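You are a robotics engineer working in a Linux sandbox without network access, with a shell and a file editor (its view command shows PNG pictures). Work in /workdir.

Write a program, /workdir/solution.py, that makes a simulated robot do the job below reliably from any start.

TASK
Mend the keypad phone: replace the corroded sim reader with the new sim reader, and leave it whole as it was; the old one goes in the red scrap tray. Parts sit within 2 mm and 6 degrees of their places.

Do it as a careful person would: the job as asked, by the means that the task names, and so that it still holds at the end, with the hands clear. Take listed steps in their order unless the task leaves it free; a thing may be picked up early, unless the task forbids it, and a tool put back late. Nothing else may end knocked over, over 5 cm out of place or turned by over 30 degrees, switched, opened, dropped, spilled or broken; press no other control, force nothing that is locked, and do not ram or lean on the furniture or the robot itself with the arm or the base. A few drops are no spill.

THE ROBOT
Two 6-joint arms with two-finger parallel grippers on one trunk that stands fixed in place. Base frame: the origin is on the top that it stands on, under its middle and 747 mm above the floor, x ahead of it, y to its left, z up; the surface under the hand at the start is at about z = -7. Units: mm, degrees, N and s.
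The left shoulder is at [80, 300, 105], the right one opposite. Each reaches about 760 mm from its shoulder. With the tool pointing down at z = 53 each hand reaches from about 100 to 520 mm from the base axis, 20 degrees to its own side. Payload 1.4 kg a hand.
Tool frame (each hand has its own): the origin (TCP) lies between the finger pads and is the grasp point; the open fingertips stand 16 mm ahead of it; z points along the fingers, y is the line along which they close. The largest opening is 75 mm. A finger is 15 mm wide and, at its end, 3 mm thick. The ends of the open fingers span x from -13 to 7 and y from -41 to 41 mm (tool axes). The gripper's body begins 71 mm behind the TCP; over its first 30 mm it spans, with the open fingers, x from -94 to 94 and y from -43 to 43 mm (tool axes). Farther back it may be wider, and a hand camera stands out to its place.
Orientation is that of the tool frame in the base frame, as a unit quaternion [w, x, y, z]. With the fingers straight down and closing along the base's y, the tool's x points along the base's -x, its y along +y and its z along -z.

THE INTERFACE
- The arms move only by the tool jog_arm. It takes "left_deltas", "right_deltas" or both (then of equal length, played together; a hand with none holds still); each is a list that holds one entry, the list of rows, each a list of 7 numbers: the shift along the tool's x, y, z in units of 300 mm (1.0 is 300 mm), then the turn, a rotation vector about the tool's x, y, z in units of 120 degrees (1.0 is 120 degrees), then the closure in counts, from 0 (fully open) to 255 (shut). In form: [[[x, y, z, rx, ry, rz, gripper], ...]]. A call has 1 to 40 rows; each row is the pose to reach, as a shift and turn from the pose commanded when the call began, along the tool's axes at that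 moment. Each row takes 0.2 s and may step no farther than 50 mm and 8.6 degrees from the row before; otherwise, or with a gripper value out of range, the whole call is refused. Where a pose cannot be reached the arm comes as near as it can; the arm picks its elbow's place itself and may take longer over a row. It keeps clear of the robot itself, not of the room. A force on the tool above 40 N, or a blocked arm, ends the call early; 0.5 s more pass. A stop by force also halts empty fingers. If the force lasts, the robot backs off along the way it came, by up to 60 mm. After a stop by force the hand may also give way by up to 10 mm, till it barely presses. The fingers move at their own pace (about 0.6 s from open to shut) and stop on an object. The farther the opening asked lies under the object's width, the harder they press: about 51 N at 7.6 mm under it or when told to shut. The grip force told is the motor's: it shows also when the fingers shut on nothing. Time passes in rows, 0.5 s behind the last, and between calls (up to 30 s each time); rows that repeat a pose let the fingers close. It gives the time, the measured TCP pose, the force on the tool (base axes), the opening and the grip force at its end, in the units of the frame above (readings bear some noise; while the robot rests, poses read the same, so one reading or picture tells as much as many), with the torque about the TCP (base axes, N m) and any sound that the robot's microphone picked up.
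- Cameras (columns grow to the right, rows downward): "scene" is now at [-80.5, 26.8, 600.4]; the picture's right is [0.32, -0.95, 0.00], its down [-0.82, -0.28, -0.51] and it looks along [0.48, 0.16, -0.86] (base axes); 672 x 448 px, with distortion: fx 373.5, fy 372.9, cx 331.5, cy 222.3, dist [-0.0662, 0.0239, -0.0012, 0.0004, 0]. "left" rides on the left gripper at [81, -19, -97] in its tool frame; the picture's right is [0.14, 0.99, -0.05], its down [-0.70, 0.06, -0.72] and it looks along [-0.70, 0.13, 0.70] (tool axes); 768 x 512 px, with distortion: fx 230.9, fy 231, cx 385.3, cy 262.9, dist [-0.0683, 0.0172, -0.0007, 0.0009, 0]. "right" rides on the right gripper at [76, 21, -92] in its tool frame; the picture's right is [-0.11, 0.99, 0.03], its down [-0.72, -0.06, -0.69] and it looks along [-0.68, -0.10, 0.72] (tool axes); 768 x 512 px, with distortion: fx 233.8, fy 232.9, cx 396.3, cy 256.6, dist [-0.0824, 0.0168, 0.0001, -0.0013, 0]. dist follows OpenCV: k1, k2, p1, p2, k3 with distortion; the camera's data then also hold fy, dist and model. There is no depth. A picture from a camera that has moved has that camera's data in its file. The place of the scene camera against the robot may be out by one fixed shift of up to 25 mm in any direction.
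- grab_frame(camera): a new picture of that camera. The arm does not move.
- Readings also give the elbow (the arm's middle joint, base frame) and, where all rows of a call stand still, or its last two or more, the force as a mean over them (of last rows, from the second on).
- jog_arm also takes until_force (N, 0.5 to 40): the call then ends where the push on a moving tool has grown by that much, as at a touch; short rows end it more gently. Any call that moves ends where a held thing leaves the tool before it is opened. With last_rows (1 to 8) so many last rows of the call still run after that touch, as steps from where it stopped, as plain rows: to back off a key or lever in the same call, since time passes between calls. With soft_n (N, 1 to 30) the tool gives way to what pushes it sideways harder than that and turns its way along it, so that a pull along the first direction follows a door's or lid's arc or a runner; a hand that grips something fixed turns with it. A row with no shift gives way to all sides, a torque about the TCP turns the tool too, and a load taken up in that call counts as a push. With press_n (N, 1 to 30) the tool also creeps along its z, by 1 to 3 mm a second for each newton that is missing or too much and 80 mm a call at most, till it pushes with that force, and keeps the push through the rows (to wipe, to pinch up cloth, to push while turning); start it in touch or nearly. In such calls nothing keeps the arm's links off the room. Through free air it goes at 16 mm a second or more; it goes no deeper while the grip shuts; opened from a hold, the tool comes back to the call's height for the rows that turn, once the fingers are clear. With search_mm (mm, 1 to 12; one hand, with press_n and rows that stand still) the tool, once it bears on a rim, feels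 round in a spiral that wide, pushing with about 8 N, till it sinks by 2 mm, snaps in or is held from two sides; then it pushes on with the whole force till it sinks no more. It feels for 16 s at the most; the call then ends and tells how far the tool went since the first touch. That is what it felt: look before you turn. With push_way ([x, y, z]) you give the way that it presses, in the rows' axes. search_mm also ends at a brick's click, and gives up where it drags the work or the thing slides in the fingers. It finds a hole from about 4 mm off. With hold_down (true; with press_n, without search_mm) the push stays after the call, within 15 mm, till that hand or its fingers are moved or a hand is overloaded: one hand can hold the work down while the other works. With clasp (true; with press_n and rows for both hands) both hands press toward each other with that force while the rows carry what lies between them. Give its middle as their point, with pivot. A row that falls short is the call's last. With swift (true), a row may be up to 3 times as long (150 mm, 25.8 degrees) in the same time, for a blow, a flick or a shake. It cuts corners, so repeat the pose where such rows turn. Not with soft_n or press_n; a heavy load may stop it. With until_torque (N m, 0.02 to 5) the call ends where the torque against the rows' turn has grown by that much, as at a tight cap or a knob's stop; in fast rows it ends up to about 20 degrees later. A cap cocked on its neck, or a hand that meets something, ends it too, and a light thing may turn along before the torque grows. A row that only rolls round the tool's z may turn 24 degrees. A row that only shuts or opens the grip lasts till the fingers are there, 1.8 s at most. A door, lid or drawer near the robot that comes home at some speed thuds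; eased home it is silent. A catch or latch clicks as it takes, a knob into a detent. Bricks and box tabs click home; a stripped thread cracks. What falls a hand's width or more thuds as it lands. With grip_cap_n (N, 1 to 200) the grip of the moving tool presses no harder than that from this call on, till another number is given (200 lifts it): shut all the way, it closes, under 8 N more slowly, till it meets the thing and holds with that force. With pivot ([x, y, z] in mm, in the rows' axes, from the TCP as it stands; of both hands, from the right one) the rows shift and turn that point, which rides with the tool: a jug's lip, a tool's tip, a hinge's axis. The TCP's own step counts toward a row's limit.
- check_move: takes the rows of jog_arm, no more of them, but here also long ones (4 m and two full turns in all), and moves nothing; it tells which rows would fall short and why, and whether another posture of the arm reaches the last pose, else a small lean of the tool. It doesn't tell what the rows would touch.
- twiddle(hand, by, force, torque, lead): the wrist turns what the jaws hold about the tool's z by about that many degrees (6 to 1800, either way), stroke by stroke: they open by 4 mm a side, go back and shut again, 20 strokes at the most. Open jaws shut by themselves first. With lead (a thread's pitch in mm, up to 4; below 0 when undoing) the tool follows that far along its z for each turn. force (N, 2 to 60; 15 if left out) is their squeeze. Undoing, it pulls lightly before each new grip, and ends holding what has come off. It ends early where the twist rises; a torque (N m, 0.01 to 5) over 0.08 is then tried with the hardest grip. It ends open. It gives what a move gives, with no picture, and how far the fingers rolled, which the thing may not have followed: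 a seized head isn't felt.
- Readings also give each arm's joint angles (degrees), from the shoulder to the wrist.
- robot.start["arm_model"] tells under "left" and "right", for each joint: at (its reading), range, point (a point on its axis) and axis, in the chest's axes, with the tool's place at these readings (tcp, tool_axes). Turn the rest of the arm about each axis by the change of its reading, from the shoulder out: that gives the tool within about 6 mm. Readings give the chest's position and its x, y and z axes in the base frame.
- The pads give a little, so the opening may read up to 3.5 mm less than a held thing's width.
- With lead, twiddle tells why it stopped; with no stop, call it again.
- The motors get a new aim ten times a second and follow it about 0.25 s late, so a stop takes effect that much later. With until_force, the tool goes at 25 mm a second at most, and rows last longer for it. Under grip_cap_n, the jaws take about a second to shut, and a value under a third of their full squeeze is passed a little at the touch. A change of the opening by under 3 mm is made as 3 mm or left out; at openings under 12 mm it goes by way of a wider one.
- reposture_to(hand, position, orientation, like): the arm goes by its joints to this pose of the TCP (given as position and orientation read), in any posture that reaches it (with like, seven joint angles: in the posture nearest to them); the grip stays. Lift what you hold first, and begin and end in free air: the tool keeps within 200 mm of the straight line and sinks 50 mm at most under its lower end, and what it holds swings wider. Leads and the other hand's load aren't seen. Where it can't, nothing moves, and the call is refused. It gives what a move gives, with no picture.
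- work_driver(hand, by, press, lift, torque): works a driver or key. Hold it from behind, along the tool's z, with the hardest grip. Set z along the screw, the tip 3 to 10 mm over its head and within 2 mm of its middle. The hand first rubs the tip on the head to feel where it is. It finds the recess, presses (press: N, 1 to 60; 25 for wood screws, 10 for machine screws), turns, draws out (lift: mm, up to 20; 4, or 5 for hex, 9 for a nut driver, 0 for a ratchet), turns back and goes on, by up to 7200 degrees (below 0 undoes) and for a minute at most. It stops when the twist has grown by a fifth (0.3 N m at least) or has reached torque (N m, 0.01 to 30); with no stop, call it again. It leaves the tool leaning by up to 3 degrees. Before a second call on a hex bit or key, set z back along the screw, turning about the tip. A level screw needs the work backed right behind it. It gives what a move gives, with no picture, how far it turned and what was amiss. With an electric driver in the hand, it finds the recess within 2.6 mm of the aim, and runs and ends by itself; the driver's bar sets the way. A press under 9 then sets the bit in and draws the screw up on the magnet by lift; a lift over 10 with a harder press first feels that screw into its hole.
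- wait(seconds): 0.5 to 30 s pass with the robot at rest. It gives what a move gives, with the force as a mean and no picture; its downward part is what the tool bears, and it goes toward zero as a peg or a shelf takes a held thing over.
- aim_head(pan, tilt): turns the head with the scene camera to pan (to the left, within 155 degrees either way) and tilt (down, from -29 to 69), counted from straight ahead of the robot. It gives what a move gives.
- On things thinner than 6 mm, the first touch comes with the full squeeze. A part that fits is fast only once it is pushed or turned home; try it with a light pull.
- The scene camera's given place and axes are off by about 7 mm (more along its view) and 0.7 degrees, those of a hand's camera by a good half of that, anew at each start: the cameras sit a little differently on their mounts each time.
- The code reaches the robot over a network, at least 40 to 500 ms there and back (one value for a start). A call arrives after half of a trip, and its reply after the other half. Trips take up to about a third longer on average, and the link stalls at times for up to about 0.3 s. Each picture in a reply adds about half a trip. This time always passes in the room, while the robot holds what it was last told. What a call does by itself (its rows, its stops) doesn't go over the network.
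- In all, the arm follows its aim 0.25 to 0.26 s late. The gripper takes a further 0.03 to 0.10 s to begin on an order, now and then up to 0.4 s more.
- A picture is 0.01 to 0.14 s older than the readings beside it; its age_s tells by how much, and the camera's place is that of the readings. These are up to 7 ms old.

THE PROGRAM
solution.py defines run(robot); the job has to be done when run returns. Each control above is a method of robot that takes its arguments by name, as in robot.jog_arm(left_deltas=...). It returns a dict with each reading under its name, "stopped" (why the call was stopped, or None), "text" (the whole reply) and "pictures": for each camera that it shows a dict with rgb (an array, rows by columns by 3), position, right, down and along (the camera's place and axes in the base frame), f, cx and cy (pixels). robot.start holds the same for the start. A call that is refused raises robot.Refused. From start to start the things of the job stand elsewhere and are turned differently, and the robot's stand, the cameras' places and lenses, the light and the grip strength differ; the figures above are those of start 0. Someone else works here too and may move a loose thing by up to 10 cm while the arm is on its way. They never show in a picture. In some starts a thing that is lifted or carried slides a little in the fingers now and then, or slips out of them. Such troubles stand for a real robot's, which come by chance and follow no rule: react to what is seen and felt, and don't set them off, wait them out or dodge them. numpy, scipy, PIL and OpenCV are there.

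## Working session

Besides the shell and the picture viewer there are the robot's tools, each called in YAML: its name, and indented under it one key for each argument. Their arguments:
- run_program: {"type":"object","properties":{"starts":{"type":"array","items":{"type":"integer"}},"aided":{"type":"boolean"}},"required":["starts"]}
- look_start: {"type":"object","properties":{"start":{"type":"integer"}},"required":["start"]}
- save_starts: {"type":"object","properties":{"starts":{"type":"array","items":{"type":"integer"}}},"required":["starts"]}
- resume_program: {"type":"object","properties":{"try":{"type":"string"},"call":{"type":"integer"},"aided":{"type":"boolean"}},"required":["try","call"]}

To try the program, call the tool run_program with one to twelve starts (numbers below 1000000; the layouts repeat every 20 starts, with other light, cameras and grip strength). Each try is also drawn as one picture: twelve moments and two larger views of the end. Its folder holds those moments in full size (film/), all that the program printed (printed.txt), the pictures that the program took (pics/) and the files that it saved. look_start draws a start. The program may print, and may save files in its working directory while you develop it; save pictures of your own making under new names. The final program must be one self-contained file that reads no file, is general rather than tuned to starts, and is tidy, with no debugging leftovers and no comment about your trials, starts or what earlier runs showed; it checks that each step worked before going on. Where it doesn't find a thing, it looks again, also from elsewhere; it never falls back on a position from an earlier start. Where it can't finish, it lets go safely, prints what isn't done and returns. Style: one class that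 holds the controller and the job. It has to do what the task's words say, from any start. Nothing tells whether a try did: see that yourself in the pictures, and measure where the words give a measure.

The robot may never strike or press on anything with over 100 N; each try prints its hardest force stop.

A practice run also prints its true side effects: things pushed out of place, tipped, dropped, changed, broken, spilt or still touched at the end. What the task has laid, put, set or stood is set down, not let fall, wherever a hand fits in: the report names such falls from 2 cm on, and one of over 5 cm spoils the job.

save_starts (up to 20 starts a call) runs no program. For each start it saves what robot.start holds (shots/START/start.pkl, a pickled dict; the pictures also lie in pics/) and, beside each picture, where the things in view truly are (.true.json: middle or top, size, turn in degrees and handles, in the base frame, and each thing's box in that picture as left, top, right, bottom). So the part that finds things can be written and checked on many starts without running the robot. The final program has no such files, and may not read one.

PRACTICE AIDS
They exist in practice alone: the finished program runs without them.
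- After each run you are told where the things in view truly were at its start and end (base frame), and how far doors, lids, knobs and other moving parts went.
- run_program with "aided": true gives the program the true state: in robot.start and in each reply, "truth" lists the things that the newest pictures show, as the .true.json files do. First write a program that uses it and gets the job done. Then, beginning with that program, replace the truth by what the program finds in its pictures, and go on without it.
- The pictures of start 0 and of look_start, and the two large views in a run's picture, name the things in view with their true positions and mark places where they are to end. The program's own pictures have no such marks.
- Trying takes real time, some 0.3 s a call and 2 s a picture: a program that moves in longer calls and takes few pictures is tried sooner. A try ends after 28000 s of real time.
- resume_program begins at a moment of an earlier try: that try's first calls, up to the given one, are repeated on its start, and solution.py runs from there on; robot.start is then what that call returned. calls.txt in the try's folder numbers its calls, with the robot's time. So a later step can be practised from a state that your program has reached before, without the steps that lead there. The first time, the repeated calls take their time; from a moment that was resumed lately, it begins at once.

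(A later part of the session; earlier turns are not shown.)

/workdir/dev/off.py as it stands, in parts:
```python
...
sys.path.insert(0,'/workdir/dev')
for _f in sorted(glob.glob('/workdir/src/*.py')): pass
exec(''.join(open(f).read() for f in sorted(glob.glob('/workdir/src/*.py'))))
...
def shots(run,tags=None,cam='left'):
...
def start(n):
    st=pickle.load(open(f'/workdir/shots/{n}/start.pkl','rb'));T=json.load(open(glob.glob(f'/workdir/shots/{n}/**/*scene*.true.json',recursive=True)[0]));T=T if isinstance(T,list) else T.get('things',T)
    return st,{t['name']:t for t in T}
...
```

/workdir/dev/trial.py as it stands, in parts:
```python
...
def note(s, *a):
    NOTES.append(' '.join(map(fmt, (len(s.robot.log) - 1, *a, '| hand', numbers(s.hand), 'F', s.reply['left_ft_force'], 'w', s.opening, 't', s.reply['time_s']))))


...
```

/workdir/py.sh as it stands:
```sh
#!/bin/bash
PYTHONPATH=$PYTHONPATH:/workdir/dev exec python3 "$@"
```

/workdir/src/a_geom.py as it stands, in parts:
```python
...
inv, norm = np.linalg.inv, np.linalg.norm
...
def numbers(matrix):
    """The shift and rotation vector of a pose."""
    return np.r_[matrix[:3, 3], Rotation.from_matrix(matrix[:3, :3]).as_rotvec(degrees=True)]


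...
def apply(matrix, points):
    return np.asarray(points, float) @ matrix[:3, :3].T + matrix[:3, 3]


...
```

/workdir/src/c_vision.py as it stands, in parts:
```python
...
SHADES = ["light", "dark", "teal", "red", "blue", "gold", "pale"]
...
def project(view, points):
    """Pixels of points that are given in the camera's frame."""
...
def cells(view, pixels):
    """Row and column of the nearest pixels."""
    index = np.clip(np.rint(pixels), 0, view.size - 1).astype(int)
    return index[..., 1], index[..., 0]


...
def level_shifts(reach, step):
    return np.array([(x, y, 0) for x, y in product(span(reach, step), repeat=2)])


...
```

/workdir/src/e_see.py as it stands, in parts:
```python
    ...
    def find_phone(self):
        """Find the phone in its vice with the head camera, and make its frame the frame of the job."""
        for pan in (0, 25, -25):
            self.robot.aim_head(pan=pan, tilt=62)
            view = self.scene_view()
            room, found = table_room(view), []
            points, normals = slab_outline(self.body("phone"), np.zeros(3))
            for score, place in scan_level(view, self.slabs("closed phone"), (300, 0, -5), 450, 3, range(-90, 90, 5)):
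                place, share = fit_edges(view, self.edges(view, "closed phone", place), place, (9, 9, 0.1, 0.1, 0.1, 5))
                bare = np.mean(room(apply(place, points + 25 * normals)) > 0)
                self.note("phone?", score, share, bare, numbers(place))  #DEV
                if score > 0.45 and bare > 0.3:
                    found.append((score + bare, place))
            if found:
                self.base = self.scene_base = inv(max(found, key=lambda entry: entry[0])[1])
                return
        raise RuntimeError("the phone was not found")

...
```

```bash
                    place, share = fit_edges(view, self.edges(view, "closed phone", place), place,
                                             (20, 20, 20, 4, 4, 5), reaches)
                fits.append((share, place))
            share, place = max(fits, key=lambda entry: entry[0])
            self.note("cal", share, numbers(place))  #DEV
            if share > 0.65:
                sightings.append((self.joints, inv(view.camera) @ place))
                self.base = inv(place) @ self.base
        if len(sightings) < 2 or not mounts:
            raise RuntimeError("the hand's camera could not make out the phone and the fingers")

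        def misses(x):
            rows = []
            for joints, seen in sightings:
                hand = inv(self.mount @ frame(seen[:3, :3], seen[:3, 3] * (1 + x[12] / 100)))
                rows.append(gap(pose(*x[:6]) @ self.scene_base @ self.forward(joints + x[6:12])[0], hand))
            return np.r_[np.ravel(np.array(rows) / np.repeat([0.5, 0.25], 3)),
                         x / np.r_[20, 20, 20, 0.4, 0.4, 3, np.full(6, 1.5), 4]]

        best = least_squares(misses, np.zeros(13)).x
        self.note("kin", best, np.std(misses(best)[:-13]))  #DEV
        self.base, self.offsets, self.scale = pose(*best[:6]) @ self.scene_base, best[6:12], 1 + best[12] / 100

    def recognise(self, view, name, spot):
        """Search a picture for a part that lies anywhere near a spot. Gives its place, or None."""
        body, found = self.body(name), []
        cell, turn = np.clip(body.half_y / 11, 0.8, 2.2), 10 if PARTS[name].reversible else 5
        turns = range(-90, 90 if PARTS[name].reversible else 270, turn)
        for level in (0, 16, 32):
            for _, place in scan_level(view, self.slabs(name), (*spot[:2], level - body.foot), 150, cell, turns, 2):
                for reaches in ((5, 3), (3, 2, 1.5)):
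                    place, share = fit_edges(view, self.edges(view, name, place), place, (9, 9, 9, 3, 3, 9), reaches)
                found.append((self.likeness(view, name, place, share), place))
        likeness, place = max(found, key=lambda entry: entry[0])
        self.note("recognise", name, np.array(sorted(f[0] for f in found)[::-1]), numbers(place))  #DEV
        return place if likeness > 0.55 else None

    def likeness(self, view, name, place, share):
        """How well a picture bears out a part at a place where this share of its edges was found."""
        edges = self.edges(view, name, place)
        whole = sum(len(slab_outline(slab, np.zeros(3))[0]) for slab in self.slabs(name) if slab.shade)
        if len(edges.points) < 0.55 * whole or not -8 < place[2, 3] + self.body(name).foot < 50:
            return 0.0
        return min(share, 1.3 * search_edges(view, edges, place, np.zeros((1, 3)))[1])

    def spots(self, name):
        """Places worth a look for a lost part: where it was, what the head camera suggests, all the rest."""
        if name in self.places:
            yield self.places[name][:3, 3]
        body = self.body(name)
        slabs = [slab for slab in self.slabs(name) if slab.half_y > 5]
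        turns = range(0, 180 if PARTS[name].reversible else 360, 10)
        hints = scan_level(self.scene_view(), slabs, (-50, 80, 12), 360, max(body.half_y / 9, 1.5), turns, 4)
        yield from (place[:3, 3] for _, place in hints)
        grid = apply(self.base, [(x, y, 0) for x in (200, 290) for y in range(-140, 520, 160)])
        yield from sorted(grid, key=lambda spot: norm(spot - self.hand[:3, 3]))

    def see(self, name):
        """Take a picture and confirm that a part is where it was, or nearly."""
        view, known = self.look(), self.places[name]
        seated = norm(gap(known, self.seat(name))[:3]) < 3
        place, share = self.track(view, name, known, (2, 2, 0.3, 0.5, 0.5, 2) if seated else (5, 5, 3, 1.5, 1.5, 5))
        likeness = self.likeness(view, name, place, share)
        self.note("see", name, share, likeness, numbers(place), gap(known, place))  #DEV
        if likeness > 0.5:
            self.places[name] = place
        return likeness > 0.5

    def view_from_above(self, spot):
        """Bring the hand's camera over a spot, staying on the robot's side of it."""
        stands = (pose(*spot[:2], 62, rz=turn) @ pose(-back) for back in (15, 60) for turn in (0, -35, 35))
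        return self.travel(stand for stand in stands if stand[0, 3] < 40 or abs(stand[1, 3]) > 150)

    def find(self, name):
        """Look for a part in one place after another."""
        for spot in self.spots(name):
            if self.view_from_above(spot):
                place = self.recognise(self.look(), name, spot)
                if place is not None:
                    self.places[name] = place
                    return
        raise RuntimeError(f"the {name} was not found")

E
cat > src/f_job.py <<'E'
    # ------------------------------------------------------------ handling

    def servo(self, goal, tolerance, watch=None, rounds=4):
        """Creep and look by turns until the hand is at the pose that goal() gives."""
        for _ in range(rounds):
            self.settle(goal(), tolerance)
            if watch is None:
                self.look()
            elif not self.see(watch):
                raise RuntimeError(f"the {watch} is no longer where it was")
            if norm(self.weights(tolerance) @ gap(self.hand, goal())) < 1.7:
                break
        self.note("servo", gap(goal(), self.hand))  #DEV

    def grip_pose(self, name, height):
        """The hand's pose across a part, with the fingertips this far over its top."""
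        place = self.places[name]
        if tilt(place) < 5:
            place = pose(*place[:3, 3], rz=heading(place))
        outward = (place[:3, 3] - self.shoulder)[:2]
        facing = unit(outward) + unit(self.base[:2, 0])
        return place @ pose(z=height, rz=0 if place[:2, 0] @ facing > 0 else 180)

    def approach(self, name):
        """Bring the hand over a part and see it there; search for it if it isn't."""
        for _ in range(3):
            if name in self.places:
                if not self.travel([self.grip_pose(name, 14)]):
                    raise RuntimeError(f"the {name} is out of reach")
                if self.see(name):
                    return
            self.find(name)
        raise RuntimeError(f"the {name} can't be made out")

    def feel_top(self, name):
        """Rest the nearly shut fingertips on a part. Gives how far over its supposed top they stop."""
        self.set_opening(4)
        self.glide(moved(self.grip_pose(name, 0), 6 * self.arc()))
        self.settle(moved(self.grip_pose(name, 0), 6 * self.arc()), ROUGH)
        self.sink(4, 12)
        self.look()
        excess = apply(inv(self.places[name]), self.hand[:3, 3])[2]
        self.note("top", name, excess, numbers(inv(self.places[name]) @ self.hand))  #DEV
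        self.step_joints(np.eye(6)[1] * 7 / self.jacobian(self.joints)[2, 1])
        return excess

    def check_grip(self):
        if self.opening < 2 * self.body(self.held).half_y - 5:
            name, self.held = self.held, None
            raise RuntimeError(f"the {name} slipped out of the fingers")

    def pick(self, name):
        """Take a part, from its seat or from where it lies."""
        self.set_opening(2 * self.body(name).half_y + 14)
        self.approach(name)
        seated = norm(gap(self.places[name], self.seat(name))[:3]) < 3
        width, depth = 2 * self.body(name).half_y, PARTS[name].grip_depth
        excess = self.feel_top(name)
        self.set_opening(width + 12)
        tolerance = FINE if PARTS[name].reversible else ROUGH
        for _ in range(4):
            self.servo(lambda: self.grip_pose(name, excess - depth), tolerance)
            self.set_opening(0)
            self.note("grip", name, width, depth)  #DEV
            if -3 < self.opening - width < 0.8:
                break
            depth += 0.6 if self.opening < width else -0.6
            self.set_opening(width + 12)
        else:
            raise RuntimeError(f"the fingers got no hold of the {name}")
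        self.held, self.in_hand = name, inv(self.hand) @ self.places[name]
        self.look()
        if seated:
            self.pull()
        self.rise(CARRY_HEIGHT + self.overhang())
        self.look()

    def pull(self):
        """Pull harder and harder until the held part leaves its seat."""
        rest, height = self.readings + self.droop, self.hand[2, 3]
        for force in range(6, 42, 3):
            self.drive([rest + self.load(force)] * 2)
            self.check_grip()
            if self.hand[2, 3] > height + 7:
                self.note("pulled", force)  #DEV
                return
        raise RuntimeError(f"the {self.held} does not come out")

    def press(self):
        """Push down harder and harder until something clicks. Gives whether it did."""
        rest, clicked = self.readings + self.droop, False
        for force in (10, 16, 22, 28, 34, 38):
            done = self.drive([rest - self.load(force)] * 3)
            clicked = "click" in self.reply["text"]
            self.note("press", force)  #DEV
            if clicked or not done:
                break
        self.drive([self.readings + self.droop - self.load(force * share) for share in (0.5, 0.2, 0.1)])
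        return clicked

    def release(self):
        name, self.held = self.held, None
        self.places[name] = self.hand @ self.in_hand
        self.set_opening(2 * self.body(name).half_y + 14)

    # ------------------------------------------------------------ steps

    def park(self, name):
        """Lay the held part on a bare piece of the table."""
        body, room = self.body(name), table_room(self.scene_view())
        outline = [(x, y, 0) for x in np.linspace(-body.half_x, body.half_x, 7) for y in (-body.half_y, 0, body.half_y)]
        fingers = [(x, y * (body.half_y + 12), 0) for x in (0, 25) for y in (-1, 1)]
        spots = level_shifts(300, 10)
        margin = room(spots[:, None] + np.array(outline + fingers)).min(1)
        reach = norm((spots - self.shoulder)[:, :2], axis=1)
        worth = (np.minimum(margin, 25) + np.minimum(room(spots + (100, 0, 0)), 6) - norm(spots, axis=1) / 25
                 - np.maximum(np.abs(reach - 290) - 60, 0) / 8 - np.maximum(spots[:, 0], 0) / 10)
        best = [spots[k] for k in np.argsort(-worth)[:150] if margin[k] > 5]
        if not self.travel(pose(*spot[:2], 8 - body.foot) @ inv(self.in_hand) for spot in best):
            raise RuntimeError(f"there is no room to lay the {name} down")
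        self.look()
        sunk = self.sink(6, 20)
        self.note("parked", sunk, numbers(self.hand @ self.in_hand))  #DEV
        self.release()
        self.rise(self.hand[2, 3] + 18)
        if not self.see(name):
            self.find(name)

    def scrap(self, name):
        """Lay the held part in the red tray."""
        tray = find_tray(self.scene_view())
        if tray is None:
            raise RuntimeError("the scrap tray was not found")
        outward = unit((tray[:3, 3] - self.shoulder) * (1, 1, 0))
        lean_axis = np.cross(outward, (0, 0, 1))
        stands = (pose(*(tray[:3, 3] - 8 * outward + (0, 0, CARRY_HEIGHT)), *(lean * lean_axis)) @ pose(rz=heading(self.base) + turn)
                  for lean in range(0, 65, 6) for turn in ((0, 30) if lean < 15 else (30, 50)))
        if not self.travel(stand for stand in stands if self.joints_for(raised(stand, -30)) is not None):
            raise RuntimeError("the scrap tray is out of reach")
        again = find_tray(self.look())
        self.note("tray", numbers(tray), None if again is None else numbers(again))  #DEV
        self.glide(raised(self.hand, -28))
        sunk = self.sink(8, 25)
        self.note("scrapped", sunk)  #DEV
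        self.release()
        self.rise(CARRY_HEIGHT)
        self.recognise(self.look(), name, self.places[name][:3, 3])

    def fit(self, name):
        """Set the held part into its seat and press it home."""
        seat, pocket = self.seat(name), PARTS[name].pocket

        def entry():
            return moved(raised(seat, pocket) @ inv(self.in_hand), 2 * self.arc())

        if not self.travel([raised(entry(), 6)]):
            raise RuntimeError("the phone is out of reach")
        self.look()
        clicked = False
        for _ in range(3):
            self.servo(entry, ENTRY)
            if pocket > 5:
                pocket = 3
                self.servo(entry, ENTRY)
            self.note("entry", name, gap(seat, self.places[name]))  #DEV
            self.sink(2 + pocket, 6 + pocket)
            self.look()
            self.note("sunk", name, gap(seat, self.places[name]))  #DEV
            clicked = self.press()
            self.look()
            self.note("pressed", name, clicked, gap(seat, self.places[name]))  #DEV
            if clicked or gap(seat, self.places[name])[2] < 0.8:
                break
            self.step_joints(np.eye(6)[1] * 4 / self.jacobian(self.joints)[2, 1])
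        self.release()
        self.rise(seat[2, 3] + 12)
        self.see(name)
        if not clicked:
            self.set_opening(4)
            self.settle(moved(seat, 6 * self.arc()), ROUGH)
            self.sink(4, 12)
            self.note("on top", self.press())
            self.rise(seat[2, 3] + 12)
            self.set_opening(2 * self.body(name).half_y + 14)
            self.see(name)

    def prepare(self):
        """Move the right arm out of the way, draw the left one in, and get to know the phone."""
        self.jog("right", self.read_hand("right"), [pose(260, -420, 110)], 0)
        self.glide(pose(self.shoulder[0] + 215, self.hand[1, 3], 100))
        self.feel_slack()
        self.find_phone()
        self.calibrate()
        self.places = {name: self.seat(name) for name in ("cover", "battery", "old reader")}

    def run(self):
        self.prepare()
        for name, put in (("cover", self.park), ("battery", self.park), ("old reader", self.scrap),
                          ("new reader", self.fit), ("battery", self.fit), ("cover", self.fit)):
            for attempt in range(3):
                try:
                    if self.held != name:
                        self.pick(name)
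                    put(name)
                    break
                except RuntimeError as trouble:
                    print(f"{name}: {trouble}")
                    self.note("TROUBLE", name, trouble)  #DEV
                    if self.held and self.opening < 2 * self.body(self.held).half_y - 5:
                        self.held = None
            else:
                return
        self.rise(90)


def run(robot):
    PhoneRepair(robot).run()
E
python3 - <<'E'
s=open('/workdir/src/b_shapes.py').read()
s=s.replace('''*contacts(0, 0.1)],
}
''','''*contacts(0, 0.1)],
}
SHAPES["closed phone"] = SHAPES["phone"][:4] + [Slab(0, 0, 53, 22, 9, 8, 26, None),
                                                Slab(0, 0, 55.2, 24.1, 9, 26.2, 37.85, "teal")]
''').replace("JOINTS = [","""# Tolerances of the hand's pose, in x, y, z and about them.
ROUGH = (0.8, 0.8, 0.6, 1.0, 1.0, 1.0)
FINE = (0.6, 0.6, 0.25, 0.7, 0.9, 1.0)
ENTRY = (0.3, 0.3, 0.7, 0.8, 0.7, 0.5)
JOINTS = [""")
open('/workdir/src/b_shapes.py','w').write(s)
E
cat > dev/trial.py <<'E'


import pickle, time, traceback
np.set_printoptions(precision=2, suppress=True, linewidth=250)
NOTES = []


def fmt(a):
    if isinstance(a, np.ndarray): return '[' + ' '.join('%.2f' % x for x in a.ravel()) + ']'
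    return '%.2f' % a if isinstance(a, float) else str(a)


class Tap:
    def __init__(s, robot):
        s.r = robot; s.start = robot.start; s.Refused = robot.Refused; s.log = [('start', robot.start)]; s.truth = {}; s.job = None
    def __getattr__(s, name):
        def call(**kw):
            rep = getattr(s.r, name)(**kw); r = dict(rep); r['call'] = name
            r['state'] = pickle.dumps({k: v for k, v in vars(s.job).items() if k not in ('robot', 'reply')})
            r['pictures'] = {c: {**p, 'rgb': cv2.imencode('.png', np.asarray(p['rgb']))[1]} for c, p in (rep.get('pictures') or {}).items()}
            tag = '/'.join(f.name for f in traceback.extract_stack() if hasattr(PhoneRepair, f.name) and f.name not in ('run', 'jog', 'drive', 'snap'))
            s.log.append((tag, r))
            x = [l for l in rep['text'].split('\n') if not l.startswith(('left_', 'right_', 'left joints', 'right joints', 'chest', 'head', 'time', 'taken', 'every row'))]
            if x or rep['stopped']: NOTES.append(f"{len(s.log) - 1} ! {tag} {rep['stopped']} {x}")
            return rep
        return call


def note(s, *a):
    NOTES.append(' '.join(map(fmt, (len(s.robot.log) - 1, *a, '| hand', numbers(s.hand), 'F', s.reply['left_ft_force'], 'w', s.opening, 't', s.reply['time_s']))))


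PhoneRepair.note = note


def run(robot):
    t = Tap(robot); s = t.job = PhoneRepair(t)
    try:
        s.run()
    except Exception:
        print(traceback.format_exc()[-700:])
    finally:
        pickle.dump(t.log, open('log.pkl', 'wb')); open('notes.txt', 'w').write('\n'.join(NOTES) + '\n')
E
python3 - <<'E'
s=open('/workdir/dev/off.py').read()
a=s.index('class Fake');b=s.index('def ortho')
s=s[:a]+'''PhoneRepair.note=lambda s,*a:print(*[round(x,2) if isinstance(x,float) else x for x in a]) if getattr(s,'loud',0) else None
class Fake:
    def __init__(s,start):s.start=start;s.pic=start
    def grab_frame(s,camera):
        p=s.pic['pictures'][camera]
        return {'pictures':{camera:{**p,'rgb':cv2.imdecode(p['rgb'],1) if p['rgb'].ndim<3 else p['rgb']}}}
    def aim_head(s,**k):pass
def shots(run,tags=None,cam='left'):
    log=pickle.load(open(f'/workdir/runs/{run}/log.pkl','rb'));out=[];truth={}
    for i,(tag,r) in enumerate(log):
        if 'left_position' in r:last=r
        for t in r.get('truth') or []:truth[t['name']]=t
        if r.get('call')=='grab_frame' and cam in r['pictures'] and (tags is None or (i in tags if isinstance(tags,(list,range)) else tags in tag)):
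            j=PhoneRepair(Fake(log[0][1]));j.robot.pic=r;vars(j).update(pickle.loads(r['state']));j.reply=last;j.tag=tag;j.i=i;j.truth=dict(truth);j.run_name=run
            out.append(j)
    return out
def runs(n):return sorted((os.path.basename(d) for d in glob.glob(f'/workdir/runs/{n:03d}_*')),key=lambda r:int(r.split('start')[1]))
'''+s[b:]
open('/workdir/dev/off.py','w').write(s)
E
cat > build.sh <<'E'
#!/bin/bash
cd /workdir
if [ "$1" = final ]; then cat src/*.py | grep -v '#DEV' > solution.py; else cat src/*.py dev/trial.py "$@" > solution.py; fi
python3 -m py_compile solution.py; rm -rf __pycache__; wc -l solution.py
E
chmod +x build.sh; ./build.sh
cat > /tmp/a.py <<'E'
from off import *
ims=[]
for n in STARTS:
    st,T=start(n);j=PhoneRepair(Fake(st));j.loud=n in(6,10,13,15);j.find_phone();P=inv(j.base);t=T['teal back cover'];v=j.scene_view();tr=find_tray(v)
    d=P[:2,3]-t['centre'][:2]
    print(n,d,round(heading(P)-t['yaw']-90),'tray',None if tr is None else (P@tr)[:2,3]-d-T['red scrap tray']['centre'][:2])
    im=ortho(v,np.eye(4),0,-350,250,-400,400,.4,1,0);xs=np.arange(-350,250,2.5);ys=np.arange(400,-400,-2.5);R=table_room(v)(np.stack(np.meshgrid(xs,ys),-1))
    im[R>0]=im[R>0]//2+np.uint8([100,0,0]);ims.append(im)
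mont(ims,7,'v/a.png',labels=STARTS)
E
./py.sh /tmp/a.py
```

```text
1143 solution.py
0 [-3.19 -4.34] 0 tray [-1.44 -0.7 ]
1 [-4.09 -9.69] 0 tray [-0.48  1.39]
2 [-13.95 -13.03] -1 tray [-0.21  0.53]
3 [-10.72  -0.93] 0 tray [0.87 0.3 ]
4 [ -0.68 -11.73] 0 tray [1.64 0.63]
5 [-4.08 -8.11] 1 tray [1.85 4.05]
phone? 0.6 0.64 1.0 [223.54 227.36  -5.02   0.01   0.05   2.18]
phone? 0.36 0.33 0.7 [185.26 224.88  -5.     0.02  -0.03   4.1 ]
phone? 0.3 0.45 0.17 [488.3  244.55  -5.     0.01  -0.   -22.33]
6 [ 1.54 13.36] 0 tray [0.43 1.63]
7 [  8.07 -13.06] 0 tray [-0.61 -1.83]
8 [-1.19  9.21] 0 tray [ 0.14 -3.46]
9 [14.17 -2.02] -1 tray [-0.38 -1.92]
phone? 0.52 0.65 0.01 [514.25 -39.79  -5.    -0.01  -0.01 -31.89]
phone? 0.45 0.63 0.85 [302.5   -9.43  -4.99   0.02  -0.05  13.12]
phone? 0.34 0.28 0.65 [201.29 152.8   -5.    -0.02  -0.01  70.4 ]
10 [-11.5   15.57] 1 tray [ 3.  -0.6]
12 [12.8  13.11] 0 tray [1.26 1.48]
phone? 0.42 0.75 0.86 [181.58 203.76  -4.99  -0.04   0.06  14.05]
phone? 0.38 0.49 0.03 [442.99 122.04  -5.02   0.01   0.03 -17.32]
phone? 0.29 0.28 0.38 [  69.94 -257.43   -5.     -0.      0.01  -90.16]
phone? 0.42 0.75 0.86 [181.58 203.76  -4.99  -0.04   0.06  14.05]
phone? 0.38 0.49 0.03 [442.99 122.04  -5.02   0.01   0.03 -17.32]
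phone? 0.29 0.28 0.38 [  69.94 -257.43   -5.     -0.      0.01  -90.16]
phone? 0.42 0.75 0.86 [181.58 203.76  -4.99  -0.04   0.06  14.05]
phone? 0.38 0.49 0.03 [442.99 122.04  -5.02   0.01   0.03 -17.32]
phone? 0.29 0.28 0.38 [  69.94 -257.43   -5.     -0.      0.01  -90.16]Traceback (most recent call last):
  File "/tmp/a.py", line 4, in <module>
    st,T=start(n);j=PhoneRepair(Fake(st));j.loud=n in(6,10,13,15);j.find_phone();P=inv(j.base);t=T['teal back cover'];v=j.scene_view();tr=find_tray(v)
                                                                  ~~~~~~~~~~~~^^
  File "<string>", line 769, in find_phone
RuntimeError: the phone was not found
```

View /workdir/v/a.png

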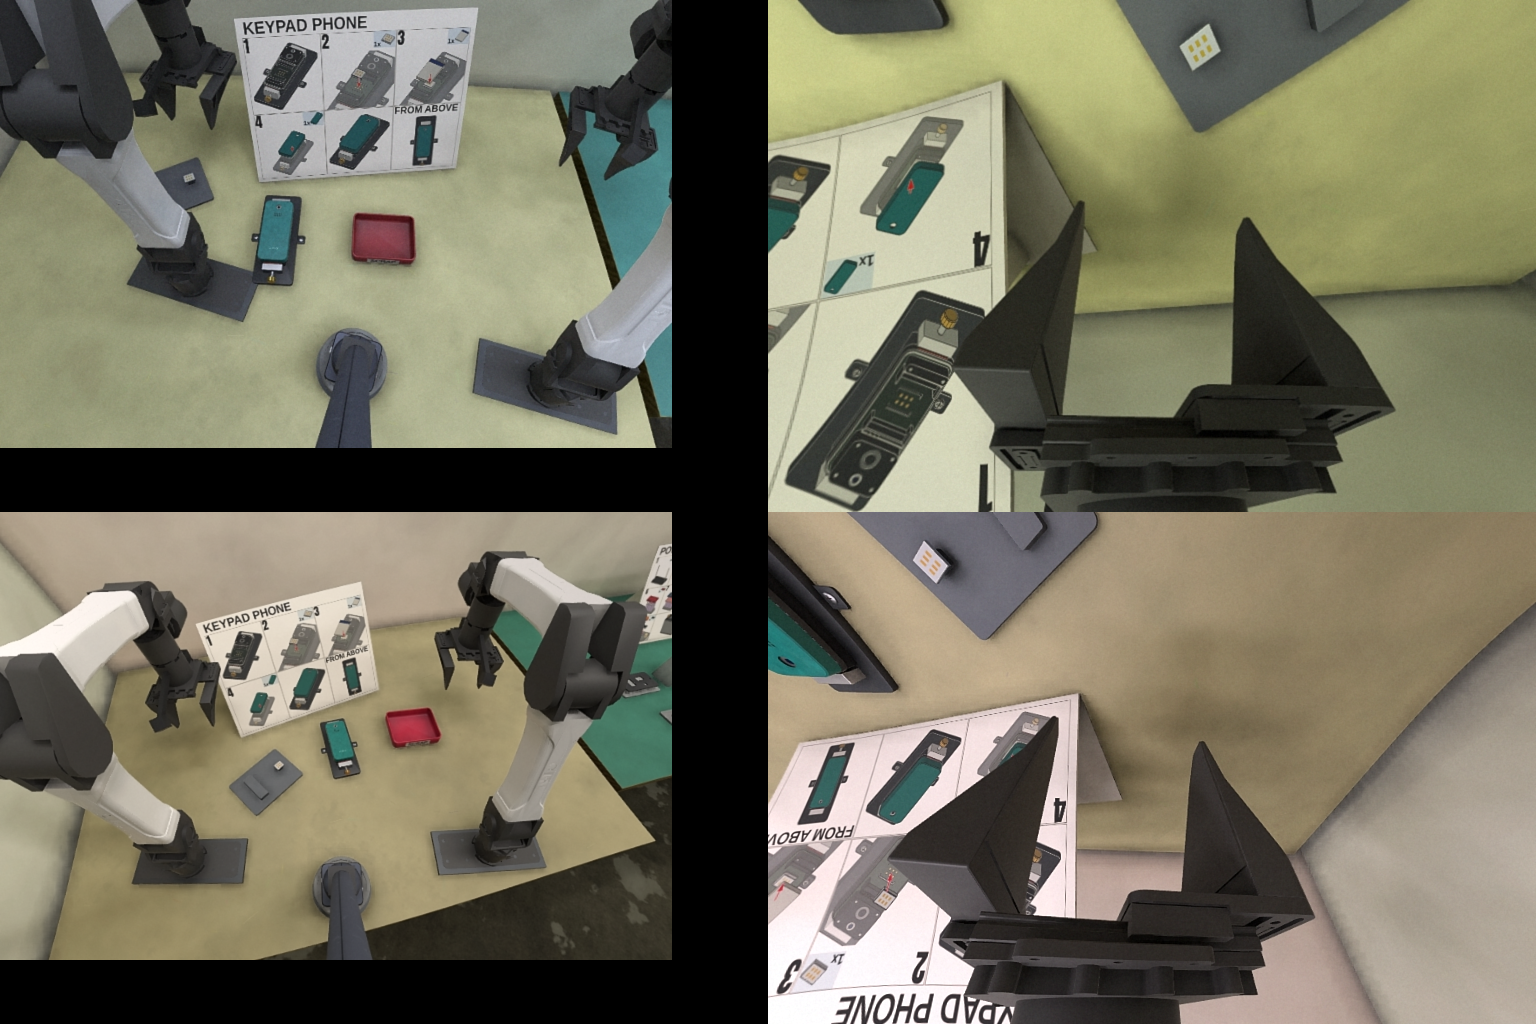

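```bash
cd /workdir && cat > dev/ed.py <<'E'
import glob
def rep(old,new,count=1):
    hits=[f for f in glob.glob('/workdir/src/*.py') if old in open(f).read()]
    assert len(hits)==1,(hits,old)
    s=open(hits[0]).read();assert s.count(old)==count,(s.count(old),old)
    open(hits[0],'w').write(s.replace(old,new))
def fun(name,new):
    """replace a whole function or method"""
    import re
    for f in glob.glob('/workdir/src/*.py'):
        s=open(f).read();m=re.search(r'^( *)def '+name+r'\(',s,re.M)
        if m:
            ind=len(m.group(1));e=re.compile(r'\n+(?= {0,%d}[^ \n])'%ind).search(s,m.end());e=e.start() if e else len(s.rstrip('\n'))
            new=new.strip('\n')
            open(f,'w').write(s[:m.start()]+new+s[e:] if new else s[:m.start()]+s[e:].lstrip('\n'));return
    raise KeyError(name)
E
./py.sh - <<'E'
from ed import *
rep('''                self.note("phone?", score, share, bare, numbers(place))  #DEV
                if score > 0.45 and bare > 0.3:''','''                back = project(view, apply(inv(view.camera) @ place, level_shifts(12, 4) * (3, 1, 0) + (0, 0, 38)))
                teal = np.mean(view.layers[(SHADES.index("teal"), *cells(view, back))] > 0.2)
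                self.note("phone?", score, share, bare, teal, numbers(place))  #DEV
                if score > 0.3 and bare > 0.3 and teal > 0.7:''')
E
./py.sh /tmp/a.py | tail -14
```

```text
12 [12.8  13.11] 0 tray [1.26 1.48]
phone? 0.42 0.75 0.86 1.0 [181.58 203.76  -4.99  -0.04   0.06  14.05]
phone? 0.38 0.49 0.03 1.0 [442.99 122.04  -5.02   0.01   0.03 -17.32]
phone? 0.29 0.28 0.38 0.0 [  69.94 -257.43   -5.     -0.      0.01  -90.16]
13 [ 6.58 17.76] 0 tray [-2.7 -1.8]
14 [-16.8   -0.88] 1 tray [1.79 3.16]
phone? 0.48 0.76 1.0 1.0 [302.7  -24.31  -4.98   0.06  -0.12  13.77]
phone? 0.45 0.66 0.0 1.0 [605.12 -49.22  -5.    -0.02  -0.   -28.46]
phone? 0.35 0.39 0.87 0.71 [258.87 -35.07  -5.     0.04   0.01  13.71]
15 [2.7  6.69] 0 tray [-1.71  0.45]
16 [18.19 -5.55] -1 tray [-3.    1.39]
17 [10.53 -8.84] 0 tray [0.21 1.27]
18 [1.81 0.26] 0 tray [-1.2   0.01]
19 [-2.31 21.86] 0 tray [2.01 2.35]
```

View /workdir/v/a.png

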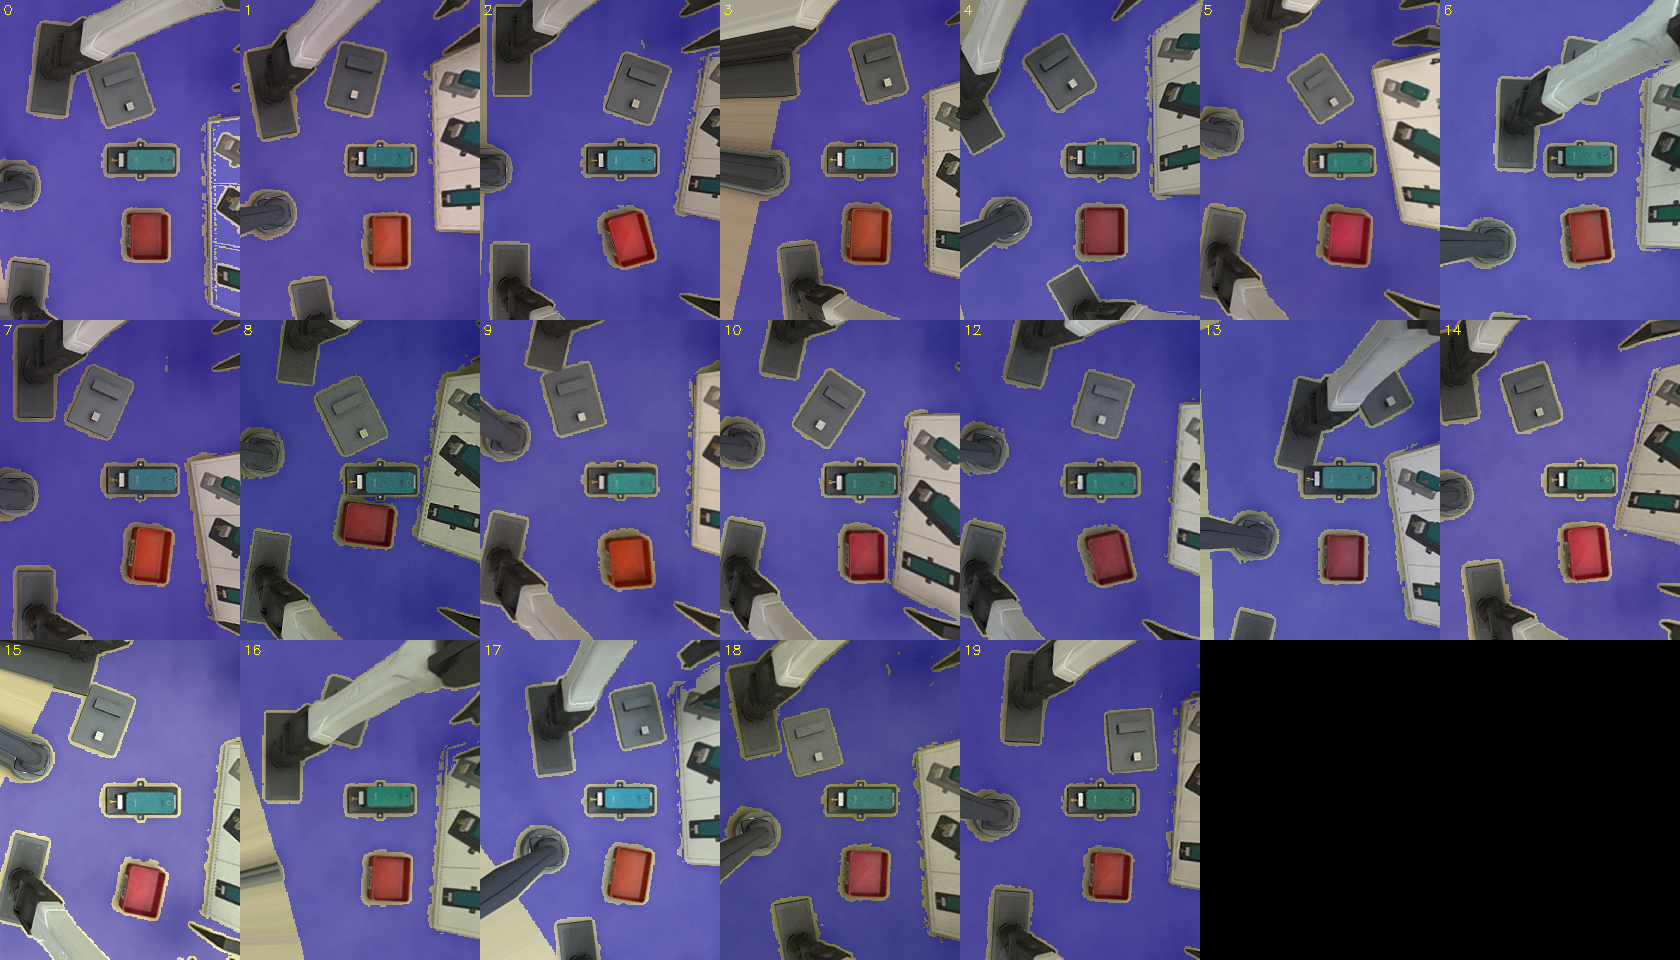

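```bash
cd /workdir
./build.sh
```

```text
1145 solution.py
```

run_program:
  starts: [0,6,9,3]
  aided: true

```text
start 0: the program ran to its end; ended at 776 s after 541 calls; force stops 0; side effects: none; picture: runs/010_start0/film.png
truly, at the start (base frame, mm): new sim reader middle [251.0, 226.0, 10.0], turned -65.0 degrees; teal back cover middle [303.0, 101.0, 26.0], turned -83.0 degrees; scrap top [335.0, -83.0, -3.0], turned -83.0 degrees; spares rest middle [231.0, 267.0, 0.0], turned -65.0 degrees; red scrap tray middle [335.0, -83.0, 5.0], turned -83.0 degrees; leaflet middle [589.0, 5.0, 136.0], turned -82.0 degrees
truly, at the end (base frame, mm): teal back cover middle [300.0, 100.0, 26.0], turned -83.0 degrees; corroded sim reader middle [329.0, -76.0, -1.0], turned -61.0 degrees; scrap top [335.0, -83.0, -3.0], turned -83.0 degrees; red scrap tray middle [335.0, -83.0, 5.0], turned -83.0 degrees; spares rest middle [231.0, 267.0, 0.0], turned -65.0 degrees; leaflet middle [589.0, 5.0, 136.0], turned -82.0 degrees; power bank lid middle [418.0, -797.0, 10.0], turned -83.0 degrees; lid rest middle [418.0, -797.0, 0.0], turned -83.0 degrees; purple cell middle [288.0, -837.0, 29.0], turned -82.0 degrees
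old reader: the fingers got no hold of the old reader

start 6: the program ran to its end; ended at 907 s after 525 calls; force stops 1, the hardest at 40 N; side effects: none; picture: runs/010_start6/film.png
truly, at the start (base frame, mm): teal back cover middle [222.0, 214.0, 25.0], turned -88.0 degrees; scrap top [241.0, 23.0, -3.0], turned -81.0 degrees; leaflet middle [477.0, 215.0, 125.0], turned -90.0 degrees; red scrap tray middle [241.0, 23.0, 5.0], turned -81.0 degrees; spares rest middle [219.0, 439.0, 1.0], turned -100.0 degrees; lid rest middle [260.0, -690.0, 1.0], turned -88.0 degrees
truly, at the end (base frame, mm): new sim reader middle [212.0, 398.0, 11.0], turned -100.0 degrees; white battery middle [130.0, -52.0, -5.0], turned -89.0 degrees; teal back cover middle [96.0, 117.0, -1.0], turned -89.0 degrees; corroded sim reader middle [234.0, 38.0, -1.0], turned -90.0 degrees; scrap top [241.0, 23.0, -3.0], turned -81.0 degrees; red scrap tray middle [241.0, 23.0, 5.0], turned -81.0 degrees; spares rest middle [219.0, 439.0, 1.0], turned -100.0 degrees; leaflet middle [480.0, 215.0, 125.0], turned -90.0 degrees; power bank lid middle [260.0, -690.0, 11.0], turned -88.0 degrees; lid rest middle [260.0, -690.0, 1.0], turned -88.0 degrees; cell stand middle [103.0, -788.0, 2.0], turned -88.0 degrees; silver sleeve middle [265.0, -840.0, 31.0], turned -88.0 degrees
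old reader: the old reader slipped out of the fingers
old reader: the old reader slipped out of the fingers
new reader: the new reader can't be made out
new reader: the fingers got no hold of the new reader
new reader: the fingers got no hold of the new reader

start 9: the program ran to its end; ended at 893 s after 594 calls; force stops 1, the hardest at 40 N; side effects: none; picture: runs/010_start9/film.png
truly, at the start (base frame, mm): new sim reader middle [169.0, 89.0, 14.0], turned -62.0 degrees; teal back cover middle [305.0, -40.0, 29.0], turned -77.0 degrees; scrap top [359.0, -227.0, 1.0], turned -72.0 degrees; red scrap tray middle [359.0, -227.0, 9.0], turned -72.0 degrees; leaflet middle [563.0, 68.0, 129.0], turned -79.0 degrees; spares rest middle [147.0, 130.0, 5.0], turned -62.0 degrees
truly, at the end (base frame, mm): teal back cover middle [305.0, -40.0, 30.0], turned -76.0 degrees; corroded sim reader middle [359.0, -234.0, 3.0], turned -42.0 degrees; scrap top [358.0, -226.0, 1.0], turned -72.0 degrees; red scrap tray middle [358.0, -226.0, 9.0], turned -72.0 degrees; spares rest middle [147.0, 130.0, 5.0], turned -62.0 degrees; leaflet middle [563.0, 68.0, 129.0], turned -79.0 degrees
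battery: the fingers got no hold of the battery

start 3: the program ran to its end; ended at 277 s after 199 calls; force stops 0; side effects: none; picture: runs/010_start3/film.png
truly, at the start (base frame, mm): new sim reader middle [320.0, 186.0, 12.0], turned -81.0 degrees; teal back cover middle [242.0, 7.0, 26.0], turned -97.0 degrees; scrap top [230.0, -178.0, -2.0], turned -99.0 degrees; spares rest middle [313.0, 229.0, 2.0], turned -81.0 degrees; leaflet middle [505.0, -76.0, 134.0], turned -96.0 degrees; red scrap tray middle [230.0, -178.0, 7.0], turned -99.0 degrees
truly, at the end (base frame, mm): white battery middle [113.0, -68.0, -4.0], turned -97.0 degrees; teal back cover middle [180.0, 123.0, 0.0], turned -97.0 degrees; corroded sim reader middle [233.0, -167.0, 0.0], turned -91.0 degrees; scrap top [230.0, -178.0, -2.0], turned -99.0 degrees; red scrap tray middle [230.0, -178.0, 7.0], turned -99.0 degrees; leaflet middle [505.0, -76.0, 134.0], turned -96.0 degrees; spares rest middle [313.0, 229.0, 2.0], turned -81.0 degrees
battery: the battery slipped out of the fingers
new reader: the new reader is out of reach
new reader: the new reader is out of reach
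new reader: the new reader is out of reach
```

```bash
cd /workdir && cat > n.sh <<'E'
#!/bin/bash
# n.sh run from to [pattern] ; H=1 keeps the hand pose
awk -v a=$2 -v b=$3 '$1>=a && $1<=b' /workdir/runs/$1/notes.txt | grep -E "${4:-.}" | if [ -n "$H" ]; then sed 's/ t [0-9.]*$//'; else sed -E 's/ \| hand .* w ([0-9.]+) t .*/ w\1/'; fi | cut -c1-230
E
chmod +x n.sh; ./n.sh 010_start0 0 999 | grep -vE '^[0-9]+ (phone|held) '
```

```text
8 phone? 0.62 0.89 1.00 1.00 [303.36 98.92 -5.02 0.06 0.11 6.64] w75.00
8 phone? 0.40 0.58 0.00 1.00 [594.35 -7.17 -5.00 -0.03 0.01 -27.22] w75.00
8 phone? 0.38 0.48 0.87 0.86 [272.27 95.30 -5.00 0.04 -0.02 6.66] w75.00
11 fingers 1.00 [-79.73 -19.99 109.05 96.03 108.13 48.48] w75.00
11 cal 0.90 [4.73 4.51 -4.62 0.60 -0.13 -1.49] w75.00
14 fingers 1.00 [-79.72 -20.14 109.18 96.03 108.15 48.53] w75.00
14 cal 0.87 [-3.00 -4.77 -0.40 -0.21 -0.46 -0.49] w75.00
17 fingers 1.00 [-79.70 -20.01 109.01 96.01 108.15 48.47] w75.00
17 cal 1.00 [2.40 3.19 1.00 -0.34 0.17 0.32] w75.00
20 fingers 1.00 [-79.74 -19.97 109.06 96.03 108.12 48.46] w75.00
20 cal 0.86 [-1.63 -2.10 -1.75 0.64 -0.33 -0.03] w75.00
23 fingers 1.00 [-79.74 -20.01 109.10 96.04 108.12 48.48] w75.00
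23 cal 0.94 [-0.19 2.86 2.34 -0.07 0.82 -0.27] w75.00
26 fingers 1.00 [-79.74 -19.96 109.10 96.04 108.12 48.46] w75.00
26 cal 0.91 [-1.21 -1.45 -0.80 -0.12 -0.42 0.05] w75.00
26 kin [1.19 4.72 -0.59 0.42 -0.48 -0.22 -0.05 0.76 -0.84 0.10 -1.14 1.99 -2.91] 0.81 w75.00
30 see cover 0.90 0.90 [-0.31 -0.01 36.59 -0.05 -0.16 -0.26] [-0.31 -0.01 -0.16 -0.05 -0.16 -0.26] w59.90
39 top cover 2.86 [0.64 -0.31 2.86 -0.46 0.04 0.22] w4.20
48 servo [-0.01 -0.18 0.78 -0.14 -0.25 -0.12] w59.10
49 grip cover 46.80 7 w46.80
58 ! pick/pull None ['heard: pop']
58 pulled 27 w46.80
67 parked 10.89 [-129.77 -96.91 9.83 1.81 1.26 0.13] w46.80
70 see cover 0.95 0.95 [-130.06 -96.11 9.26 0.02 0.61 0.14] [-0.28 0.80 -0.57 -1.79 -0.66 0.02] w60.80
74 see battery 0.89 0.89 [-12.94 -0.08 35.78 -0.18 0.09 0.00] [-0.02 -0.08 0.20 -0.18 0.09 0.00] w45.90
84 top battery -0.85 [-0.90 -1.59 -0.85 0.17 0.02 -0.33] w3.40
91 servo [0.88 0.84 -0.22 -0.25 -0.13 -0.00] w43.40
92 grip battery 31.65 3.50 w31.40
96 ! pick/pull None ['heard: pop']
96 pulled 12 w31.40
106 parked 5.88 [-210.34 4.61 4.36 2.40 0.33 -0.30] w31.40
109 see battery 0.94 0.94 [-211.80 4.60 6.11 0.13 1.73 -0.63] [-1.45 -0.01 1.75 -2.27 1.41 -0.29] w45.40
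113 see old reader 0.97 0.97 [-13.17 0.03 30.39 -0.03 -0.05 0.54] [-0.06 0.03 0.00 -0.03 -0.05 0.54] w33.30
122 top old reader 1.98 [0.93 -0.68 1.98 -0.51 -0.44 -0.03] w5.00
130 servo [-0.68 -0.08 -0.17 0.21 -0.46 -0.24] w30.80
131 grip old reader 18.45 1.50 w0.00
137 servo [0.40 0.08 -0.07 -0.32 -0.06 0.22] w30.00
138 grip old reader 18.45 2.10 w0.00
147 servo [0.12 0.05 0.07 0.45 -0.77 -0.13] w30.00
148 grip old reader 18.45 2.70 w0.00
163 servo [0.16 0.40 -0.20 -0.59 0.73 0.46] w30.00
164 grip old reader 18.45 3.30 w0.00
165 TROUBLE old reader the fingers got no hold of the old reader w30.00
169 see old reader 0.91 0.91 [-12.97 -0.16 30.38 -0.14 -0.37 0.37] [0.20 -0.19 -0.02 -0.11 -0.32 -0.17] w33.00
182 top old reader -0.94 [-0.35 0.03 -0.94 0.16 0.47 -0.31] w3.90
195 servo [0.55 0.49 -0.02 -0.28 0.77 0.13] w30.00
196 grip old reader 18.45 1.50 w17.90
200 pulled 12 w17.90
206 tray [9.00 -187.00 0.00 0.00 0.00 0.00] [11.00 -183.00 0.00 0.00 0.00 0.00] w17.90
212 scrapped 15.20 w17.90
215 recognise old reader [1.00 1.00 0.66 0.51 0.50 0.44] [3.45 -177.30 5.78 0.11 -1.00 22.08] w31.90
220 recognise new reader [0.53 0.48 0.38 0.22 0.00 0.00] [-5.91 -189.06 33.14 -1.93 1.02 -67.33] w31.90
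223 recognise new reader [1.00 1.00 1.00 0.38 0.36 0.00] [-33.09 132.75 13.71 -0.02 -0.84 18.39] w31.90
226 see new reader 0.91 0.91 [-31.93 133.91 13.97 0.34 -1.14 18.13] [1.16 1.15 0.26 0.41 -0.24 -0.26] w31.90
232 top new reader 3.21 [0.83 -0.98 3.21 -0.47 0.97 -0.18] w5.60
237 servo [0.10 -0.07 -0.05 0.06 0.29 -0.17] w30.50
238 grip new reader 18.45 1.90 w17.90
268 servo [0.21 -0.07 -0.19 -0.23 -0.08 -0.11] w17.90
268 entry new reader [0.59 -0.46 3.61 -0.50 -0.38 -0.11] w17.90
273 sunk new reader [-1.83 1.74 -7.88 0.95 0.94 -0.13] w17.90
274 press 10 w17.90
275 press 16 w17.90
276 press 22 w17.90
277 press 28 w17.90
278 press 34 w17.90
279 press 38 w17.90
281 pressed new reader False [-2.40 2.59 -10.32 0.86 0.98 0.23] w17.90
284 see new reader 0.95 0.95 [-16.86 2.04 21.02 1.97 1.61 2.56] [-1.35 -0.55 0.95 1.13 0.62 2.32] w31.90
293 press 10 w3.40
294 press 16 w3.40
295 press 22 w3.40
296 press 28 w3.40
297 press 34 w3.40
298 press 38 w3.40
299 on top False w3.40
302 see new reader 0.93 0.93 [-17.54 0.93 25.09 1.88 5.41 2.86] [-0.68 -1.11 4.07 -0.17 3.78 0.37] w32.50
306 see battery 0.97 0.97 [-210.57 4.32 6.25 0.68 1.94 -0.41] [1.23 -0.28 0.14 0.56 0.21 0.20] w45.40
318 top battery -3.02 [-0.32 1.21 -3.02 -0.25 -1.74 -0.25] w4.50
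326 servo [0.03 -0.52 -0.26 -0.53 -0.04 0.02] w43.70
327 grip battery 31.65 3.50 w31.40
354 servo [-0.11 0.05 -0.73 -0.87 -0.32 -0.23] w31.40
354 entry battery [0.19 -0.21 4.28 -1.14 -0.61 -0.24] w31.40
356 sunk battery [0.10 -0.14 3.81 -1.20 -0.49 -0.33] w31.40
357 press 10 w31.40
358 press 16 w31.40
359 press 22 w31.40
360 press 28 w31.40
361 press 34 w31.40
362 press 38 w31.40
364 pressed battery False [-0.52 0.26 1.47 -0.69 0.33 0.05] w31.40
390 servo [0.58 -0.34 -0.62 -0.05 -0.47 -0.19] w31.40
390 entry battery [0.87 -0.68 4.38 -0.32 -0.76 -0.19] w31.40
392 sunk battery [-0.46 0.23 2.34 -0.08 -0.04 -0.22] w31.40
393 press 10 w31.40
394 press 16 w31.40
395 press 22 w31.40
396 press 28 w31.40
397 press 34 w31.40
398 press 38 w31.40
400 pressed battery False [-0.43 0.19 1.43 -0.18 0.12 0.09] w31.40
418 servo [0.19 -0.03 -0.22 -0.64 -0.13 -0.26] w31.40
418 entry battery [0.51 -0.32 4.78 -0.91 -0.42 -0.26] w31.40
420 sunk battery [-0.12 0.07 2.98 -0.40 -0.04 -0.11] w31.40
421 press 10 w31.40
422 press 16 w31.40
423 press 22 w31.40
424 press 28 w31.40
425 press 34 w31.40
426 press 38 w31.40
428 pressed battery False [-0.44 0.26 1.40 -0.14 0.20 0.28] w31.40
432 see battery 0.96 0.96 [-15.93 -0.34 39.37 0.21 -2.63 0.30] [-3.25 0.64 -2.71 1.15 -2.17 0.06] w45.40
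444 press 10 w4.80
445 press 16 w4.80
446 press 22 w4.80
447 ! fit/press None ['heard: snap']
447 press 28 w4.80
448 press 34 w4.80
449 press 38 w4.80
450 on top False w4.80
451 ! fit/rise/glide None ['heard: pop']
453 see battery 0.96 0.96 [-13.61 -0.05 37.66 0.64 0.31 0.83] [2.32 0.28 -1.71 0.40 2.94 0.55] w45.60
457 see cover 0.89 0.89 [-125.00 -96.49 8.47 0.16 1.59 0.44] [5.06 -0.38 -0.78 0.14 0.98 0.30] w60.80
467 top cover 0.73 [0.29 0.15 0.73 -0.52 -1.55 0.11] w4.80
482 servo [-0.09 0.19 -0.43 0.02 -0.02 0.38] w58.50
483 grip cover 46.80 7 w47.00
496 servo [0.16 -0.30 0.68 -0.51 0.20 0.24] w47.00
512 servo [-0.00 0.21 -0.06 -0.06 -0.20 0.27] w47.00
512 entry cover [0.29 -0.10 4.93 -0.31 -0.49 0.26] w47.00
516 sunk cover [-0.69 0.54 0.09 0.35 0.25 0.25] w47.00
517 press 10 w47.00
518 press 16 w47.00
519 press 22 w47.00
520 press 28 w47.00
521 press 34 w47.00
522 press 38 w47.00
524 pressed cover False [-0.38 0.60 -0.45 0.27 1.15 0.33] w47.00
527 see cover 0.95 0.95 [-0.73 0.64 36.01 0.36 1.52 0.20] [-0.35 0.04 -0.29 0.09 0.37 -0.13] w61.00
531 press 10 w4.20
532 press 16 w3.90
533 press 22 w3.90
534 press 28 w3.90
535 press 34 w3.90
536 press 38 w3.90
537 on top False w3.90
540 see cover 0.89 0.89 [-0.67 0.59 35.94 0.53 1.35 0.19] [0.06 -0.05 -0.07 0.17 -0.17 -0.00] w61.30
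```

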